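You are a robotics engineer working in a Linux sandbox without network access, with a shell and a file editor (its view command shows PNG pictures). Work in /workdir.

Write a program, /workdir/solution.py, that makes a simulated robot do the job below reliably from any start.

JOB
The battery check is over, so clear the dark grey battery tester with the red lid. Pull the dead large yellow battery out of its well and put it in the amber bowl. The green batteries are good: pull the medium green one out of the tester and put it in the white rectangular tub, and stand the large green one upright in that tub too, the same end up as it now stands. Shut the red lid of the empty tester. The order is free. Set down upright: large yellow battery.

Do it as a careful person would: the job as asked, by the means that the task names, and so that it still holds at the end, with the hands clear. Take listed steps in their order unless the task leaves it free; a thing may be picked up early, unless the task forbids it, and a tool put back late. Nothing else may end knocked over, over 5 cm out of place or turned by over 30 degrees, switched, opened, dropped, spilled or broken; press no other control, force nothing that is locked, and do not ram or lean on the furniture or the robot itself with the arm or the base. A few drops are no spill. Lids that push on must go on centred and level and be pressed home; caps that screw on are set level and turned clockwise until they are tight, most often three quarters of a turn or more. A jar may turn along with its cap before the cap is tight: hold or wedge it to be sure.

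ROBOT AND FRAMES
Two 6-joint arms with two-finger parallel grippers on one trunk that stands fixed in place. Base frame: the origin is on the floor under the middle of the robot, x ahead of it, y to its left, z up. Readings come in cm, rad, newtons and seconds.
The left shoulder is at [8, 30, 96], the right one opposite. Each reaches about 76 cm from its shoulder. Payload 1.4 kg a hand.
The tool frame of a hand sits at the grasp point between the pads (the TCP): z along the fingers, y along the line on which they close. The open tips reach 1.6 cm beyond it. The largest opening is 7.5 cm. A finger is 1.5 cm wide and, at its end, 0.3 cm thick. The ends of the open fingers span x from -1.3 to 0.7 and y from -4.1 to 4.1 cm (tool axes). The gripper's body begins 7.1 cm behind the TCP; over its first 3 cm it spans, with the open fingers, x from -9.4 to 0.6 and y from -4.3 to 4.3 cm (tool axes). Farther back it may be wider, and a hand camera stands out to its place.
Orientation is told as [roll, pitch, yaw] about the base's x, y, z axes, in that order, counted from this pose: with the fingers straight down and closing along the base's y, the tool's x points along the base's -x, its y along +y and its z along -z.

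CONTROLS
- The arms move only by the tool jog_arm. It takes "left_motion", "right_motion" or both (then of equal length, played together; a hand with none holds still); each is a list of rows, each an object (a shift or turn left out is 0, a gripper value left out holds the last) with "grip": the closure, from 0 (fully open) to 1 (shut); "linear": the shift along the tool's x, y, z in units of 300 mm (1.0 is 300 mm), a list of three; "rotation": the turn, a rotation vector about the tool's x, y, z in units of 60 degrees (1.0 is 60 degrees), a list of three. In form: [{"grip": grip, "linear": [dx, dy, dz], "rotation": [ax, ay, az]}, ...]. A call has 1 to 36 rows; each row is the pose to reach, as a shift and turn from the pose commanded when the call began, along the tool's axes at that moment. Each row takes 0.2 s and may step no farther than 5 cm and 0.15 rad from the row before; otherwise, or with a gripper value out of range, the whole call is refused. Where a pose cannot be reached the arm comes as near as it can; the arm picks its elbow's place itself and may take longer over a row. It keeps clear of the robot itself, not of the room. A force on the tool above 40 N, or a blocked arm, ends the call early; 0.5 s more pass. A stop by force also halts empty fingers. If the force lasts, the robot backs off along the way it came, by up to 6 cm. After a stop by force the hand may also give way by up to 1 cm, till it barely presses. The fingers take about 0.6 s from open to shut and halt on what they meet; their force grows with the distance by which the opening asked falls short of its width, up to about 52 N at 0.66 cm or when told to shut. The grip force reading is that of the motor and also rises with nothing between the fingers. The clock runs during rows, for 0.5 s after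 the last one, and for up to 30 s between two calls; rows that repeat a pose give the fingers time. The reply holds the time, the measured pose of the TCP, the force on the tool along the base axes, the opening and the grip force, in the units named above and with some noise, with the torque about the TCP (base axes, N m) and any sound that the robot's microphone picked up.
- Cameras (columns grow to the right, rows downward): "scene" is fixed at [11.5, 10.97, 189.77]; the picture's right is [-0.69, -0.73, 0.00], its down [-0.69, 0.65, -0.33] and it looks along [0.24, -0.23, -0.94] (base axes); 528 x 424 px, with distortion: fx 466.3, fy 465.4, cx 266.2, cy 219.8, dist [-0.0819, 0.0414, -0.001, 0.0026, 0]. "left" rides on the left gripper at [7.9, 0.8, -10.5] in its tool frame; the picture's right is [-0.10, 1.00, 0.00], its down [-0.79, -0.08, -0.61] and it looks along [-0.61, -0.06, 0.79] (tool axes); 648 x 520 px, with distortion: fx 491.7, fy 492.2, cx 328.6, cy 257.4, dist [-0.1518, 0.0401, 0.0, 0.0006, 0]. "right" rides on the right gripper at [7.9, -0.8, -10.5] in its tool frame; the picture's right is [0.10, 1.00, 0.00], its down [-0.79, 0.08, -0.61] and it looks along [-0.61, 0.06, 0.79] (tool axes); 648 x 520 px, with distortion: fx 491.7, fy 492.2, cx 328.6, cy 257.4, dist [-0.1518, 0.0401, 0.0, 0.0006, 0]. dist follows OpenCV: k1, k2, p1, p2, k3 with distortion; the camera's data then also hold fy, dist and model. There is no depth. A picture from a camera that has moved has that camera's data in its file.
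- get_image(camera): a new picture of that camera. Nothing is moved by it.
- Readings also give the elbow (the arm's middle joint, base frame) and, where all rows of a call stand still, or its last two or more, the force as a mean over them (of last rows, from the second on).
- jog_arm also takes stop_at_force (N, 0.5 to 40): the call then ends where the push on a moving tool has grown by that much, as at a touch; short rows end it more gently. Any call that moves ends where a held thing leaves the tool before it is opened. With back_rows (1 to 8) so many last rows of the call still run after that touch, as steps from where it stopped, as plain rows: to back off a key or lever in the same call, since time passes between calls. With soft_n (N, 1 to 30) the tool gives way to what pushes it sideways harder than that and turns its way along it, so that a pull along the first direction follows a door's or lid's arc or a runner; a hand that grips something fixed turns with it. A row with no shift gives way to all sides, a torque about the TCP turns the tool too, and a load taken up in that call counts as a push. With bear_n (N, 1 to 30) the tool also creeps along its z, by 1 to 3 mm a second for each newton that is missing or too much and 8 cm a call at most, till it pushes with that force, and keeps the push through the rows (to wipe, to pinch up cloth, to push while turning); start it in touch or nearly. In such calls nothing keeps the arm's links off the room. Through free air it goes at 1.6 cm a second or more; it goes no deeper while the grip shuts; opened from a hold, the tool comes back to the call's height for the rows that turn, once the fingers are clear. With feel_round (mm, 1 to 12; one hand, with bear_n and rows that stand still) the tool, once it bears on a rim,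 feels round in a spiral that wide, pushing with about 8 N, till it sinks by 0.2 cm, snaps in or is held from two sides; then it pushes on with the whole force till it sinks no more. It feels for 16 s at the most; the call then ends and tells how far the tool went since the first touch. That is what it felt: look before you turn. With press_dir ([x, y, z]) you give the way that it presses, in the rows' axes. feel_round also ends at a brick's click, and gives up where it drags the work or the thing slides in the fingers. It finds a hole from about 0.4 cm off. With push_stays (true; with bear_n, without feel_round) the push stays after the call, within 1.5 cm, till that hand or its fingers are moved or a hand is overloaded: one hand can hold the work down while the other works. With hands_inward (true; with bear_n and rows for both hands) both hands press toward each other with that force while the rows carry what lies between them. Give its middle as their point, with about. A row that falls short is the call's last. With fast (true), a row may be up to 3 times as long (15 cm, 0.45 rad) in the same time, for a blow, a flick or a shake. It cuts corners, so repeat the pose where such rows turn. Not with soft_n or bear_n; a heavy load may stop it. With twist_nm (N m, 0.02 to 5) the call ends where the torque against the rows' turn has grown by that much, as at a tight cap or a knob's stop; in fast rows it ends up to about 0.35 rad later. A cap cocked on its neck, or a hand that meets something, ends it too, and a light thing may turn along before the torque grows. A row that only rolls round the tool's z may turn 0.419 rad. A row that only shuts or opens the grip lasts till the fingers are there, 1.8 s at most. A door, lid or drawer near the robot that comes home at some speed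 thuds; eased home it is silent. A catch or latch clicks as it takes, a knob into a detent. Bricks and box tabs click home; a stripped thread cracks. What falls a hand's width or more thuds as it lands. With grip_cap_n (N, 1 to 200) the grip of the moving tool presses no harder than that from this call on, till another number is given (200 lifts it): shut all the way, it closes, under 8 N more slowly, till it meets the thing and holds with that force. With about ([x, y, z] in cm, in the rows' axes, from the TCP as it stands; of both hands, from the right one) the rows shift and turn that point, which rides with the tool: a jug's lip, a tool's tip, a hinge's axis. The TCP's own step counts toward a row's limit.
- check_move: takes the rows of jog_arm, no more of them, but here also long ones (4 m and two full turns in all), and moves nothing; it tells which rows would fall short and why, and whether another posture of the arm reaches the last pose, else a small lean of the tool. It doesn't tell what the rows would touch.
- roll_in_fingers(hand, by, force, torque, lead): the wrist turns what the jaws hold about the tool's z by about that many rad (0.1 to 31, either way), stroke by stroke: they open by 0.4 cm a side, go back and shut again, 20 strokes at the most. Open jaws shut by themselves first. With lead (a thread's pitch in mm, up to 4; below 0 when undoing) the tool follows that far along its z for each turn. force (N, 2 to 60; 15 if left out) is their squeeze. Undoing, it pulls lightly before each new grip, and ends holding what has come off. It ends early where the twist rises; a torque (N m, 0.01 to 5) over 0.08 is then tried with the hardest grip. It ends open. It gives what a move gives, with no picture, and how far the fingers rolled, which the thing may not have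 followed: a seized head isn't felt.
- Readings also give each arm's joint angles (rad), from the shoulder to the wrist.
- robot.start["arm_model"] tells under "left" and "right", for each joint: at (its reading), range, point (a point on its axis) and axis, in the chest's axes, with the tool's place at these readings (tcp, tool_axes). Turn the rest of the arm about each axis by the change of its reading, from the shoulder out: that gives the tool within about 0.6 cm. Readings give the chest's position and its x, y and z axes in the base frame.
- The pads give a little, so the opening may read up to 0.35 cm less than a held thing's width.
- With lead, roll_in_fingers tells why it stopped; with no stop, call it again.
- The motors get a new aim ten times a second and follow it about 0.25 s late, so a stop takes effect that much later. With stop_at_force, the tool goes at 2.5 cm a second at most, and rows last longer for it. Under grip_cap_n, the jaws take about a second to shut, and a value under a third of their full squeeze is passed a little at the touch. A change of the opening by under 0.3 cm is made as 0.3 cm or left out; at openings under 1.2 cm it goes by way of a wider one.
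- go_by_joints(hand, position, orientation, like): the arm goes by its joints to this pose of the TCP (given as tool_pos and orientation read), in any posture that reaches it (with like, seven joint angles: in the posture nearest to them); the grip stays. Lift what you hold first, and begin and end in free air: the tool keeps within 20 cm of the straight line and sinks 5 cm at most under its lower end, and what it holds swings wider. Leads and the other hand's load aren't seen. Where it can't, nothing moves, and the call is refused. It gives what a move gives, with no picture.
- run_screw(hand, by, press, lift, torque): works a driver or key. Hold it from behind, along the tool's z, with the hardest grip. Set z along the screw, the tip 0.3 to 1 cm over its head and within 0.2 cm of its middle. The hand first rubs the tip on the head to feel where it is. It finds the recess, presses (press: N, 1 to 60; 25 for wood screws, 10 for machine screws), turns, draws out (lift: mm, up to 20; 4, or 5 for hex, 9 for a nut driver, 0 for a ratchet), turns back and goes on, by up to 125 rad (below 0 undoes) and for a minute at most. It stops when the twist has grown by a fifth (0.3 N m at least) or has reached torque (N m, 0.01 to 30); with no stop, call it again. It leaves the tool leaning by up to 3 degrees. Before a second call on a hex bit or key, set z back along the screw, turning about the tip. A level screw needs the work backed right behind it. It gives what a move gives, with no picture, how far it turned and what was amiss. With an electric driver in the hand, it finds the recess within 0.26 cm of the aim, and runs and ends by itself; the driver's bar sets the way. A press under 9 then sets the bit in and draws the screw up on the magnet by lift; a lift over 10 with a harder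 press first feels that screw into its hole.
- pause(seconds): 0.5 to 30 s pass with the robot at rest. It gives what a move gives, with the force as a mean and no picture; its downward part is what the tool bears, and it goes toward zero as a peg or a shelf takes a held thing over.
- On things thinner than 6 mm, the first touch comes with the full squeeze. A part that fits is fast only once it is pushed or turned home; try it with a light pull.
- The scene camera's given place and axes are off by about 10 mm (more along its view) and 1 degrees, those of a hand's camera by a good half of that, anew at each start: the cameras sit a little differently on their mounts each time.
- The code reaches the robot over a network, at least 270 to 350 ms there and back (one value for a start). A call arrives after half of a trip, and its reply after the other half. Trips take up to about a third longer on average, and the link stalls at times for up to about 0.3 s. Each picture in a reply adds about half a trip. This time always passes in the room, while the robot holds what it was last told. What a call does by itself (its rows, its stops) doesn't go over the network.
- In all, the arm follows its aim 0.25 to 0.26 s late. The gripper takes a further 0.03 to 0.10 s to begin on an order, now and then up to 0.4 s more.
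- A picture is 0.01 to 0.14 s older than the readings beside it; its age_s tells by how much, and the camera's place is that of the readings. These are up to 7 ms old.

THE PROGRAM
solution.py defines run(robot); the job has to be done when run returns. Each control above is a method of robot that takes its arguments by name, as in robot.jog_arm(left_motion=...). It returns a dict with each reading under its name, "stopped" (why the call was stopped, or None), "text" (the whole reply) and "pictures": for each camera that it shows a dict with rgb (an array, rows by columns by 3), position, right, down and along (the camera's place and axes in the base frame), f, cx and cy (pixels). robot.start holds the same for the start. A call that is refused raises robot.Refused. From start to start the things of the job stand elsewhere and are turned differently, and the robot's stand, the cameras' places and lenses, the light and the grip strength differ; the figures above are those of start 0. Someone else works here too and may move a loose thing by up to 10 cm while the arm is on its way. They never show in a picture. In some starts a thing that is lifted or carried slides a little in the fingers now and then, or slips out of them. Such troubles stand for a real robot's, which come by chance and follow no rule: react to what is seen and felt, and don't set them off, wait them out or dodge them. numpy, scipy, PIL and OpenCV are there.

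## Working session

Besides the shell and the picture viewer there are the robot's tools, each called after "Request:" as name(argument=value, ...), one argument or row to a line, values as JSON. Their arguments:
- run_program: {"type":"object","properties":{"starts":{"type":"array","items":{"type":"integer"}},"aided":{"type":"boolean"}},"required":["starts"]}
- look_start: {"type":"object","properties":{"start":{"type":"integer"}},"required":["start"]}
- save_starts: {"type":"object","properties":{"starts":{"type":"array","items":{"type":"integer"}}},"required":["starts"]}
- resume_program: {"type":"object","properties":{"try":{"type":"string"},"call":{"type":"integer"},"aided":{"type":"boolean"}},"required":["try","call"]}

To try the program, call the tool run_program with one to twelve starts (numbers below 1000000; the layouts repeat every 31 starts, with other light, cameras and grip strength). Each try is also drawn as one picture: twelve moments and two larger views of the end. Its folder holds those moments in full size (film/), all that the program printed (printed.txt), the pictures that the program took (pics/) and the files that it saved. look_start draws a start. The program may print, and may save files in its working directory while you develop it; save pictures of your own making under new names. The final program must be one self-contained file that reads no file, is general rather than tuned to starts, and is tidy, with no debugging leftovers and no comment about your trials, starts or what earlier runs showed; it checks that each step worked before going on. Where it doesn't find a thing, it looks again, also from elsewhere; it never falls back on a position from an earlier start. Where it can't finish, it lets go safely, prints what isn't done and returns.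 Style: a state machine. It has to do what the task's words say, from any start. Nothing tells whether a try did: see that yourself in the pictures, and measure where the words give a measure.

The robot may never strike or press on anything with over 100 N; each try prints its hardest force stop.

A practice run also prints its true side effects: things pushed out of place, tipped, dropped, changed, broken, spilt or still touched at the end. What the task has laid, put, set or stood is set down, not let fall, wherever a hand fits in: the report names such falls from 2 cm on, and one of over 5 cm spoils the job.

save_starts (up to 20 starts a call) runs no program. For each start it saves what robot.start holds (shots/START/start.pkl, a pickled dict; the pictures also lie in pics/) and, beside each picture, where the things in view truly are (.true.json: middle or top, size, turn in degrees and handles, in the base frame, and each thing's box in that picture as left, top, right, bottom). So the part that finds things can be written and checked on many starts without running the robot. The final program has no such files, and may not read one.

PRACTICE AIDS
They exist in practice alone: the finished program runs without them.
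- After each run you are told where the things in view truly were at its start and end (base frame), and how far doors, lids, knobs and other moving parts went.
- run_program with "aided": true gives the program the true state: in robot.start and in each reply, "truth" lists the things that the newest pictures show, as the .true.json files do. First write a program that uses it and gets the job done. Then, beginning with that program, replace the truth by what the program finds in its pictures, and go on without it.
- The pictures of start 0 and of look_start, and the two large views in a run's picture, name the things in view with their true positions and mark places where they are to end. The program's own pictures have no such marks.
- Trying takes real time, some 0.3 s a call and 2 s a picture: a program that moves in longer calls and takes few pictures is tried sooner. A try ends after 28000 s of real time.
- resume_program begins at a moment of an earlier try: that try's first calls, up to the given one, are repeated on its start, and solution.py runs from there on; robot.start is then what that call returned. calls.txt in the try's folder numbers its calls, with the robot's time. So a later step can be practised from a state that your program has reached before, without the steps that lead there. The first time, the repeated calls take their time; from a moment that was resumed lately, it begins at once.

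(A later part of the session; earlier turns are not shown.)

```bash
cd /workdir && cat src/20_arm.py src/60_plan.py
```

```text
# ---------------------------------------------------------------- arms

class Arm:
    """Kinematics of one arm, built from the robot's own arm model."""

    def __init__(self, model, chest):
        real = norm(np.array(model["axis"])) > 0.5
        self.at = np.array(model["at"])[real]
        self.range = np.array(model["range"])[real]
        self.points = np.array(model["point"])[real] + chest
        self.axes = unit(np.array(model["axis"])[real])
        self.tool = Pose(np.array(model["tcp"]) + chest, rot(rotvec(np.array(model["tool_axes"]).T)))
        base, shoulder, elbow, forearm, hand, roll = self.points
        wrist = hand + self.axes[4] * ((roll - hand) @ self.axes[4])
        self.base, self.wrist = base, self.tool.inner(wrist)
        self.shoulder = norm((shoulder - base)[:2]), shoulder[2]
        self.links = norm(np.diff([shoulder, elbow, forearm, wrist], axis=0))
        self.zero = self.angles(self.tool)[0]
        self.signs = np.array([np.sign(wrap(self.angles(self.forward(self.at + step))[0] - self.zero) @ step)
                               for step in 0.01 * np.eye(6)])

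    def angles(self, pose):
        upper, fore, last = self.links
        wrist = pose.outer(self.wrist)
        swing = bearing(wrist - self.base)
        out, fingers = heading(swing), pose.R[:, 2]
        pitch = np.arctan2(fingers[2], fingers @ out)
        side = np.arcsin(np.clip(fingers[1] * out[0] - fingers[0] * out[1], -1, 1))
        far = (wrist - self.base) @ out - self.shoulder[0] - last * np.cos(pitch)
        high = wrist[2] - self.shoulder[1] - last * np.sin(pitch)
        span = np.hypot(far, high)
        bend = np.arccos(np.clip((span ** 2 - upper ** 2 - fore ** 2) / (2 * upper * fore), -1, 1))
        lift = np.arctan2(high, far) + np.arctan2(fore * np.sin(bend), upper + fore * np.cos(bend))
        across = np.cos(pitch) * UP - np.sin(pitch) * out
        roll = np.arctan2(across @ pose.R[:, 1], -across @ pose.R[:, 0])
        return np.array([swing, lift, bend, pitch - lift + bend, side, roll]), upper + fore - span

    def inverse(self, pose):
        """Joint angles for a pose, and the reach that is left over."""
        angles, spare = self.angles(pose)
        return self.at + self.signs * wrap(angles - self.zero), spare

    def forearm(self, pose):
        """Points from the elbow to the wrist."""
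        swing, lift, bend = self.angles(pose)[0][:3]
        elbow = np.r_[self.base[:2], self.shoulder[1]] + self.shoulder[0] * heading(swing)
        elbow += self.links[0] * (np.cos(lift) * heading(swing) + np.sin(lift) * UP)
        joint = elbow + self.links[1] * (np.cos(lift - bend) * heading(swing) + np.sin(lift - bend) * UP)
        return np.vstack([np.linspace(elbow, joint, 7), pose.outer(self.wrist)])

    def chain(self, joints):
        """How each link has moved from where the model has it."""
        links = [ORIGIN]
        for point, axis, turn in zip(self.points, self.axes, joints - self.at):
            links.append(links[-1] @ ORIGIN.turned(axis * turn, point))
        return links[1:]

    def forward(self, joints):
        return self.chain(joints)[-1] @ self.tool

    def skeleton(self, joints):
        return np.array([link.outer(point) for link, point in zip(self.chain(joints), self.points)])


class Hand:
    """One hand. Its poses are true ones: the readings with the measured errors taken out."""

    FRICTION = np.array([0.004, 0.013, 0.008, 0.007, 0.005, 0.005])
    STIFFNESS = np.array([8000, 8000, 8000, 1200, 1200, 1200])
    ERRORS = np.array([0.01, 0.01, 0.01, 0.05, 0.03, 0.05, 2.5, 2.5, 0.4])

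    def __init__(self, robot, side):
        self.robot, self.side, self.reply = robot, side, robot.start
        self.arm = Arm(robot.start["arm_model"][side], np.array(robot.start["chest position"]))
        self.told_mount = self.read_pose().inverse() @ camera_pose(robot.start["pictures"][side])
        self.mount = self.told_mount
        self.offsets, self.shift, self.sag = np.zeros(6), np.zeros(3), np.zeros(6)
        self.calibrated = self.heard_click = False
        self.resync()

    def read_pose(self):
        axes = Rotation.from_euler("xyz", self.reply[self.side + "_orientation"]).as_matrix()
        return Pose(np.array(self.reply[self.side + "_tool_pos"], float), axes @ FINGERS_DOWN)

    def resync(self):
        """Take the pose that is read as the one commanded, as after a call that ended early."""
        self.command = self.read_pose()
        self.joints, self.drag = self.arm.inverse(self.command)[0], np.zeros(6)

    def true(self, joints):
        return self.arm.forward(joints + self.offsets).shifted(self.shift)

    @property
    def pose(self):
        return self.true(self.arm.inverse(self.read_pose())[0])

    @property
    def goal(self):
        return self.true(self.joints)

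    @property
    def width(self):
        return self.reply[self.side + "_width"]

    def body(self):
        """Centres and radii of spheres that cover the arm and the hand."""
        pose = self.pose
        bones = self.arm.skeleton(self.solve(pose)[0] + self.offsets) + self.shift
        bones = np.insert(bones, 5, 1.9 * bones[4] - 0.9 * pose.outer(self.arm.wrist), 0)
        spheres = [(point, 4.6) for ends in zip(bones, bones[1:]) for point in np.linspace(*ends, 7)]
        return spheres + [(pose.outer(sphere[:3]), sphere[3] + 0.6) for sphere in hand_spheres(self.width)]

    def solve(self, pose):
        """Joint readings for a pose, and how far inside the arm's range it lies (cm)."""
        joints, spare = self.arm.inverse(pose.shifted(-self.shift))
        joints = joints - self.offsets
        room = min((joints - self.arm.range[:, 0]).min(), (self.arm.range[:, 1] - joints).min())
        return joints, min(spare, 20 * room)

    def margin(self, *poses):
        return min(self.solve(pose)[1] for pose in poses)

    def radial(self, point):
        return bearing(point - self.arm.base)

    def distance(self, point):
        return norm((point - self.arm.base)[:2])

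    def within_reach(self, pose):
        """The pose, as far as is needed tilted forward if it is steep, else drawn toward the arm's base."""
        out, options = heading(self.radial(pose.p)), [pose]
        while self.margin(pose) < 1 and len(options) < 20:
            steep = pose.R[:, 2] @ out < 0.6
            pose = pose.turned(3 * DEG * np.cross(out, UP), pose.p) if steep else pose.shifted(-out)
            options.append(pose)
        return options[np.argmax([self.margin(option) - 0.03 * count for count, option in enumerate(options)])]

    def play(self, path, opening=None):
        """Run through joint goals, leading each by the friction that it has to overcome."""
        aims = [self.command]
        for joints in path:
            self.drag = np.clip(self.drag + joints - self.joints, -self.FRICTION, self.FRICTION)
            self.joints = joints
            led = np.clip(joints + self.sag + self.drag, *(self.arm.range + [0.03, -0.03]).T)
            aims += aims[-1].steps_to(self.arm.forward(led), 4.7, 0.14)
        grip = {} if opening is None else {"grip": 1 - opening / FULL_OPENING}
        for first in range(1, len(aims), 36):
            steps = [self.command.inverse() @ aim for aim in aims[first:first + 36]]
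            rows = [{"linear": list(step.p / 30), "rotation": list(rotvec(step.R) / (60 * DEG)), **grip}
                    for step in steps]
            try:
                self.reply = self.robot.jog_arm(**{self.side + "_motion": rows})
            except self.robot.Refused as refusal:
                self.resync()
                raise Setback(f"a move was refused: {refusal}")
            self.command = aims[first + len(rows) - 1]
            self.heard_click |= "click" in self.reply["text"]
            if self.reply["stopped"] or "out of reach" in self.reply["text"]:
                self.resync()
                raise Setback(f"the {self.side} arm stopped: {self.reply['stopped'] or 'out of reach'}")

    def move(self, *poses, pace=2.0, opening=None):
        """Go in straight lines through the poses, by pace cm a row."""
        way = [self.goal]
        for pose in poses:
            way += way[-1].steps_to(pose, pace, 0.04 * pace)
        if self.margin(way[-1]) < 0 or self.margin(*way[1:]) < -2:
            raise Setback(f"a pose is beyond the {self.side} arm")
        self.play([self.solve(pose)[0] for pose in way[1:]], opening)

    def swing(self, pose, opening=None, pace=2.5):
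        """Go to a pose by the joints, in free air."""
        joints, start = self.solve(pose)[0], self.goal
        rows = int(2 + max(norm(pose.p - start.p) / pace, np.abs(joints - self.joints).max() / 0.06,
                           norm(rotvec(start.R.T @ pose.R)) / 0.08))
        self.play(list(np.linspace(self.joints, joints, rows + 1)[1:]), opening)

    def settle(self, within=0.15):
        """Take out what friction and load leave between the goal and the pose. Gives whether the way was free."""
        before = self.sag
        for _ in range(4):
            if norm(self.pose.p - self.goal.p) < within:
                break
            lead = self.drag + 0.8 * (self.joints - self.arm.inverse(self.read_pose())[0])
            self.drag = np.clip(lead, -self.FRICTION, self.FRICTION)
            self.sag = np.clip(self.sag + lead - self.drag, -0.06, 0.06)
            self.play([self.joints])
        free = norm(self.pose.p - self.goal.p) < 0.7
        self.sag = self.sag if free else before
        return free

    def grip(self, opening):
        self.play([self.joints] * 3, opening)

    def touch_down(self, most):
        """Go down in short steps until the hand no longer follows. Gives whether it met something."""
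        for _ in range(int(most / 0.7)):
            high = self.pose.p[2]
            self.move(self.goal.shifted(-0.7 * UP), pace=0.35)
            if high - self.pose.p[2] < 0.25 and self.pose.p[2] - self.goal.p[2] > 0.9:
                return True
        return False

    def press(self, force):
        """Come down softly on what is just below, bear on it with this force and ease off. Gives whether it was met.

        Each joint is led by what it will yield, so that the fingertips do not slide.
        The robot may end a hard push early, which does no harm.
        """
        start, rest = self.goal, self.joints
        levers = np.array([self.true(rest + step).p[2] - start.p[2] for step in 1e-4 * np.eye(6)]) / 1e-4
        yields = levers / self.STIFFNESS
        light = 3 / (levers @ yields)
        self.play([rest - now * yields for now in np.linspace(0, light, 7)[1:]])
        met = self.pose.p[2] > start.p[2] - 2.2
        if met:
            rows = len(self.goal.steps_to(self.true(rest - force * yields), 4.2, 0.125))
            rising = np.linspace(light, force, 1 + rows)
            with suppress(Setback):
                self.play([rest - now * yields for now in np.r_[rising[1:], force, rising[::-1]]])
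        return met

    def look(self):
        picture = self.robot.get_image(camera=self.side)["pictures"][self.side]
        joints = self.arm.inverse(camera_pose(picture) @ self.told_mount.inverse())[0]
        return HandView(picture, self, joints)

    def calibrate(self, view, seen, known):
        """Find the errors of the readings from a thing that was seen at one pose and stands at another."""
        from_tool = view.tool.inverse() @ seen

        def misfit(errors):
            now = self.arm.forward(view.joints + errors[:6]).shifted(errors[6:]) @ from_tool
            return np.r_[(now.p - known.p) / 0.1, rotvec(now.R @ known.R.T) / [0.005, 0.005, 0.03],
                         errors / self.ERRORS]

        errors = least_squares(misfit, np.zeros(9)).x
        self.offsets, self.shift, self.calibrated = errors[:6], errors[6:], True


# ---------------------------------------------------------------- planning

Grasp = namedtuple("Grasp", "cost hand axes kind opening push", defaults=[None])
Spot = namedtuple("Spot", "cost point is_home")
Way = namedtuple("Way", "cost axes axis")
Place = namedtuple("Place", "cost spot way")


def hand_spheres(opening):
    """Spheres (x, y, z, radius in the tool frame) that cover the fingers, the gripper and its camera."""
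    half = opening / 2
    finger = np.array([[0.2, half + 0.1, 1.3, 0.4], [0.1, half + 0.3, -1, 0.6], [-1.5, half + 0.3, -1, 0.6],
                       [-0.3, half + 0.8, -3, 1.0], [-0.6, half + 1.2, -5, 1.3], [-4, half + 1.2, -5, 1.3],
                       [-1.4, 3, -9, 2.1], [-7.4, 3, -9, 2.1]])
    return np.vstack([finger, finger * [1, -1, 1, 1], [[8.6, 0, -11.4, 2.2], [4, 0, -11.5, 1.2]]])


def attitudes(sides, rolls):
    """Axes of a tool that works straight ahead of its arm, from these angles of the wrist, each with its cost."""
    return [(0.8 * abs(side) + 0.3 * abs(roll) + 1.5 * abs(tilt - 35 * DEG),
             tool_axes(0, tilt) @ rot([side, 0, 0]) @ rot(roll * UP))
            for tilt, side, roll in product(np.arange(0, 66, 5) * DEG, np.array(sides) * DEG, np.array(rolls) * DEG)]


def by_cost(options):
    return sorted(options, key=lambda option: option.cost)


def gripped(held, kind):
    """A battery's pose in the tool frame once the closing fingers have centred it and turned it square."""
    axis = held.R[:, 2]
    square = axis * ([0, 1, 0] if kind == "ends" else [1, 0, 1])
    return Pose(held.p * [1, 0, 1], rot(between(axis, square)) @ held.R)


def standing_tilt(axis):
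    """The tilt of the tool at which this axis, given in the tool frame, points straight up."""
    return np.arctan2(-axis[0], -axis[2])


class Planner:
    """Chooses a grasp, the spot where the battery is set down, and the way there.

    A battery on its end is taken by its "top". A fallen one that lies across the arm is taken by its "neck" with
    the wrist rolled over, so that it can be turned upright. Otherwise it is taken by its "side" or its "ends" and
    laid down anew, or the fingertips "rake" it out into the open first.
    """

    TILTS = np.arange(30, 69, 2.5) * DEG
    TURNS = np.array([0, -10, 10, -20, 20, -30, 30, -40, 40]) * DEG
    DEPTH, SHORT, PAD, RAKE = 1.5, 0.3, 0.85, 4.5
    CARRY_HEIGHT, HOVER, RELAY_COST, HOPELESS = 6.2, 1.5, 3, 30

    def __init__(self, hands, scene):
        self.hands, self.scene, self.tried = hands, scene, []
        self.attitudes = attitudes(range(-40, 41, 10), range(-108, 109, 12))
        self.rakes = attitudes((-20, 0, 20), range(-90, 91, 30))

    def rooms(self, hand, stops, cell, held=None):
        """The room that the arm, with the battery if it is held, has at each (pose, opening)."""
        points = []
        for pose, opening in stops:
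            spheres = hand_spheres(opening)
            if held:
                spheres = np.vstack([spheres, np.c_[held.outer(cell.rims), np.zeros(len(cell.rims))]])
            points.append(np.vstack([pose.outer(spheres[:, :3]), hand.arm.forearm(pose)]))
        points, forearm = np.array(points), (0, len(points[0]) - len(spheres))
        over_floor = points[..., 2] - self.scene.floor_at(points) + np.pad(2 * (spheres[:, 2] > -4), forearm)
        radii = np.pad(spheres[:, 3], forearm, constant_values=3.5)
        return (np.minimum(self.scene.room(points, cell), over_floor) - radii).min(1)

    def cost(self, hand, stops, cell):
        margin = hand.margin(*[pose for pose, _ in stops])
        if margin < 0.4:
            return np.inf
        room = self.rooms(hand, stops, cell).min()
        return 0.5 * max(0, 2.5 - margin) + 2 * max(0, 1 - room) + 10 * max(0, -room)

    # ---- taking hold

    def tip_room(self, cell, grasp):
        """How far behind the axis of a fallen battery the TCP has to stay for the fingertips to clear the floor."""
        dip = np.abs(grasp.axes[2]) @ [0.65, grasp.opening / 2 + 0.27, 1.6]
        height = cell.height(cell.pose) + (grasp.kind == "neck") * self.DEPTH * cell.pose.R[2, 2]
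        return max(self.PAD, (dip + 0.25 - height) / -grasp.axes[2, 2])

    def approach(self, cell, grasp):
        """Poses to pause just before the battery, and to grip it."""
        axes, middle = grasp.axes, cell.pose.p
        if grasp.kind == "top":
            grip = Pose(middle + (cell.length / 2 - self.DEPTH) * UP - self.SHORT * ahead(axes), axes)
            walled = max(self.scene.tub.depth(middle), self.scene.bowl.depth(middle)) > 0
            return grip.shifted(2 * walled * UP - 3.6 * ahead(axes)), grip
        if grasp.kind == "rake":
            tip = middle - (cell.radius - 0.8) * grasp.push + (cell.radius - 1 + 0.65 * abs(axes[2, 0])) * UP
            grip = Pose(tip - 1.6 * axes[:, 2], axes)
            return grip.shifted(3 * UP), grip
        point = cell.pose.outer((grasp.kind == "neck") * (cell.length / 2 - self.DEPTH) * UP)
        grip = Pose(point - self.tip_room(cell, grasp) * axes[:, 2], axes)
        return grip.shifted(without(1.5 * UP, axes[:, 1]) - 2 * axes[:, 2]), grip

    def outlook(self, cell, grasp):
        """The pose from which the hand has a look at the battery before it goes near."""
        out = heading(grasp.hand.radial(cell.pose.p))
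        tilt = np.arctan2(grasp.axes[:, 2] @ out, -grasp.axes[2, 2])
        axes = rot(np.clip(tilt - 42 * DEG, -15 * DEG, 14 * DEG) * np.cross(UP, out)) @ grasp.axes
        look = Pose(cell.pose.p - axes @ [-2.5, 0, 11.5], axes)
        return look.shifted(max(0, COUNTER + 9 - look.p[2]) * UP)

    def rate(self, cell, grasp):
        """The grasp with the cost of its reach and room added. Nothing else may come between the closing fingers."""
        before, grip = self.approach(cell, grasp)
        if grasp.cost == np.inf or grasp.hand.margin(grip) < 0.4:
            return grasp._replace(cost=np.inf)
        stops = [(self.outlook(cell, grasp), grasp.opening), (before, grasp.opening)]
        if grasp.kind == "rake":
            stops += [(grip.shifted(far * grasp.push), 0) for far in (1.5, self.RAKE)]
        else:
            shut = cell.span(grasp.kind)
            stops += [(before.toward(grip, 0.5), grasp.opening), (grip, grasp.opening),
                      (grip, (grasp.opening + shut) / 2), (grip.shifted(3 * UP), shut)]
        return grasp._replace(cost=grasp.cost + self.cost(grasp.hand, stops, cell))

    def well_cost(self, cell, yaw):
        """The fingers pass best between two batteries when the neighbour lies a little farther off."""
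        turn = wrap(yaw - bearing(self.scene.tester.pose.R[:, 0]))
        for other in self.scene.others(cell):
            if other.in_well:
                away = turn * np.sign(other.well[1] - cell.well[1]) / DEG
                return (away - 8) ** 2 / 400 if -16 < away < 30 else np.inf
        return (turn / DEG) ** 2 / 1500 if abs(turn) < 36 * DEG else np.inf

    def standing_grasps(self, cell, hand):
        """The best grasp at each tilt of the tool."""
        radial = hand.radial(cell.pose.p)
        if cell.in_well:
            gap = 0.8 if any(other.in_well for other in self.scene.others(cell)) else 1.4
        else:
            gap = 0.8 if self.scene.room(cell.pose.outer(cell.rims[2::3]), cell).min() < 1.5 else 2.6
        costs = [0.8 * abs(turn) + (self.well_cost(cell, radial + turn) if cell.in_well else 0) for turn in self.TURNS]
        return [by_cost(self.rate(cell, Grasp(cost + abs(tilt - 45 * DEG), hand, tool_axes(radial + turn, tilt),
                                              "top", 2 * cell.radius + gap))
                        for turn, cost in zip(self.TURNS, costs))[0] for tilt in self.TILTS]

    def fallen_grasps(self, cell, hand):
        """All ways to take or rake a fallen battery, not yet rated."""
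        axis, facing, grasps = cell.pose.R[:, 2], rot(hand.radial(cell.pose.p) * UP), []
        detour = 3 * ramp(hand.distance(self.scene.home(cell).pose.p), 58, 68)
        for cost, axes in self.attitudes:
            axes = facing @ axes
            skew, tilt = np.arcsin(min(1, abs(axis @ axes[:, 1]))), standing_tilt(axis @ axes)
            cost += (6 if lies(cell.pose) else 1) * axes[2, 1] ** 2 + 6 * cell.upright + detour
            if skew > 78 * DEG:
                grasps.append(Grasp(cost + 1 + 30 * np.cos(skew) ** 2, hand, axes, "ends", FULL_OPENING))
            for dislike, gap in ((0, 1.6), (1.5, 0.8)) if skew < 28 * DEG else ():
                side = Grasp(cost + dislike + 8 * skew ** 2, hand, axes, "side",
                             (2 * cell.radius + 2 * np.sin(skew)) / np.cos(skew) + gap)
                grasps.append(side)
                if cell.upright and 25 * DEG < tilt < 78 * DEG and skew < 20 * DEG:
                    grasps.append(side._replace(kind="neck", cost=side.cost - 6 + 6 * max(0, tilt - 55 * DEG)))
        grasps = [grasp for grasp in grasps if self.tip_room(cell, grasp) < 1.25]
        for push in (side * unit(np.cross(UP, axis)) for side in (-1, 1)):
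            end = cell.pose.shifted(self.RAKE * push)
            cramping = 2 * max(0, 2 - self.scene.room(end.outer(cell.rims), cell).min())
            away = 0.5 * max(0, hand.distance(end.p) - 58)
            if self.scene.is_counter(end.p):
                grasps += [Grasp(6 + 5 * cell.upright + cost + cramping + away, hand, facing @ axes, "rake", 0, push)
                           for cost, axes in self.rakes]
        return grasps

    def with_sequel(self, cell, grasp):
        """A grasp by the top with the cost of setting the battery down added. To lay it, a flat grasp is best."""
        if cell.upright and not stands(cell.pose):
            return grasp._replace(cost=grasp.cost + 25 * max(0, -grasp.axes[2, 2] - 0.5))
        held = gripped(self.approach(cell, grasp)[1].inverse() @ cell.pose, grasp.kind)
        return grasp._replace(cost=grasp.cost + self.best_place(cell, grasp.hand, held, grasp.axes).cost)

    def plan(self, cell, present):
        """The cheapest grasp, or None. The present hand is liked better, and what has failed here before less."""
        failed = [grasp for place, grasp in self.tried if norm(place - cell.pose.p) < 1.5]

        def dislike(grasp):
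            alike = [0.7 + 2 * (np.trace(old.axes.T @ grasp.axes) > 2.93) for old in failed if old.kind == grasp.kind]
            return sum(alike) + 0.4 * (grasp.hand is not present)

        options, complete = ((self.standing_grasps, self.with_sequel) if on_end(cell.pose)
                             else (self.fallen_grasps, self.rate))
        best = Grasp(self.HOPELESS, None, None, None, None)
        for grasp in by_cost(grasp._replace(cost=grasp.cost + dislike(grasp))
                             for hand in self.hands for grasp in options(cell, hand)):
            if grasp.cost < best.cost:
                best = by_cost([best, complete(cell, grasp)])[0]
        return best if best.hand else None

    # ---- setting down

    def stance(self, cell, held, spot, way):
        """The tool's pose in which the held battery rests on the spot with its axis as the way has it."""
        axes = rot(between(way.axes @ held.R[:, 2], way.axis)) @ way.axes
        return Pose(spot.point + cell.height(Pose(spot.point, axes @ held.R)) * UP - axes @ held.p, axes)

    def place_cost(self, cell, hand, held, spot, way):
        down, opening = self.stance(cell, held, spot, way), cell.release_opening(held)
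        margin = hand.margin(down, down.shifted(self.HOVER * UP))
        if margin < 0.1:
            return np.inf
        cost = self.cost(hand, [(down, opening), (hand.within_reach(down.shifted(5 * UP)), opening)], cell)
        cost += 2 * max(0, 1 - margin)
        if cell.upright and way.axis[2] < 0.8:
            neck_room = self.scene.room(spot.point + 4 * way.axis + 2 * UP, cell)
            cost += 6 * spot.is_home + 0.4 * max(0, hand.distance(spot.point) - 51) + max(0, 4 - neck_room)
        return cost

    def elbow_room(self, cell, point):
        gaps = [norm((other.pose.p - point)[:2]) for other in self.scene.others(cell)]
        return max(0, 7.5 - min(gaps, default=9)) ** 2 / 2

    def home_spots(self, cell, hand):
        """Spots in the battery's home. One that leaves room for another battery is liked better."""
        scene, home, spots = self.scene, self.scene.home(cell), []
        shared = any(other.home == cell.home and not scene.is_done(other) for other in scene.cells if other is not cell)
        for point in home.spots():
            off = home.pose.inner(point)
            cost = 0.6 * max(0, 6 - home.depth(point)) + 0.05 * norm(off[:2]) + self.elbow_room(cell, point)
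            if shared:
                cost += max(0, 4 - abs(off[0])) - 0.08 * (point - home.pose.p) @ heading(hand.radial(point)) + 0.5
            spots.append(Spot(cost, point, True))
        return spots

    def relay_spots(self, cell):
        """Free spots on the counter from which the hand on the home's side can take the battery on."""
        scene, spots, detour = self.scene, [], self.RELAY_COST + max(0, cell.times_taken - 4)
        taker = min(self.hands, key=lambda hand: hand.distance(scene.home(cell).pose.p))
        for x, y in product(range(-21, 0, 3), range(-51, 52, 3)):
            point = np.r_[scene.tester.pose.p[:2] + [x, y], COUNTER]
            room = -max(thing.depth(point) for thing in (scene.tub, scene.bowl, scene.tester))
            if room > 3.5 and (x < -9 or abs(y) < 19) and scene.is_counter(point):
                cost = 0.4 * max(0, 7 - room) + 0.3 * max(0, taker.distance(point) - 54) + 0.02 * abs(y)
                spots.append(Spot(detour + cost + self.elbow_room(cell, point), point, False))
        return spots

    def ways_down(self, cell, held, axes):
        """Ways for a tool straight ahead of its arm to stand the held battery, or else to lay it.

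        It may be let go leaning a little. One that has yet to be stood up is laid across the arm.
        """
        axis, ways = unit(held.R[:, 2] * [1, 0, 1]), []
        for end in (1,) if cell.upright else (1, -1):
            tilt = standing_tilt(end * axis)
            for lean, turn in product(np.array([0, 6, 12, 18, -8, -16]) * DEG, np.array([0, -20, 20, -40, 40]) * DEG):
                if 0 < tilt - lean < 70 * DEG and abs(held.R[1, 2]) < 0.5:
                    down = tool_axes(turn, tilt - lean)
                    ways.append(Way(0.8 * abs(turn) + 3 * bool(lean) + 12 * lean ** 2, down, down @ axis))
        for cost, down in () if ways and abs(axes[2] @ axis) > 0.9 else self.attitudes:
            laid = down @ held.R[:, 2]
            if abs(laid[2]) < 0.3:
                askew = abs(bearing(laid)) - 108 * DEG
                cost += 12 * laid[2] ** 2 + 4 * down[2, 1] ** 2 + cell.upright * (8 + 8 * askew ** 2)
                ways.append(Way(cost, down, laid))
        return by_cost(ways)

    def best_place(self, cell, hand, held, axes):
        """The cheapest spot and way to set down a battery that is held by a tool with these axes."""
        def best_of(spots, best):
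            for spot in by_cost(spots):
                facing = rot(hand.radial(spot.point) * UP)
                for way in ways:
                    if spot.cost + way.cost >= best.cost:
                        break
                    way = Way(way.cost, facing @ way.axes, facing @ way.axis)
                    if np.trace(axes.T @ way.axes) > -0.3:
                        cost = spot.cost + way.cost + self.place_cost(cell, hand, held, spot, way)
                        best = by_cost([best, Place(cost, spot, way)])[0]
            return best

        ways = self.ways_down(cell, held, axes)
        at_home = best_of(self.home_spots(cell, hand), Place(self.HOPELESS, None, None))
        return at_home if at_home.cost < self.RELAY_COST else best_of(self.relay_spots(cell), at_home)

    # ---- carrying

    def route(self, cell, hand, held, down):
        """Poses that take the held battery over its spot with most room, and no higher than is needed."""
        def at_height(pose, rise):
            for _ in range(2):
                lowest = (pose @ held).outer(cell.rims)[:, 2].min()
                pose = hand.within_reach(pose.shifted((COUNTER + self.CARRY_HEIGHT + rise - lowest) * UP))
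            return pose

        start, routes = hand.goal, []
        risen = start.p[2] - at_height(start, 0).p[2]
        rises = [rise for rise in (0, 2.5, 5, 9) if rise > min(risen - 1.5, 4)]
        for rise, (back, bow) in product(rises, ((0, 0), (4, 0), (0, 6), (4, 6), (4, 12))):
            first, last = at_height(start.shifted(-back * ahead(start.R)), rise), at_height(down, rise)
            middle = first.toward(last, 0.5)
            middle = at_height(middle.shifted(-bow * heading(hand.radial(middle.p))), rise)
            way = [first, middle, last, at_height(down, 0)]
            poses = [first] + [pose for a, b in zip(way, way[1:]) for pose in a.steps_to(b, 1.5, 0.2)][:-1]
            rooms = self.rooms(hand, [(pose, hand.width) for pose in poses], cell, held)
            cost = 0.5 * rise + 0.1 * (back + bow) + (np.maximum(0, 1.5 - rooms) ** 2).sum()
            routes.append((cost + 10 * max(0, -hand.margin(*poses)), way))
        return min(routes, key=lambda route: route[0])[1]
```

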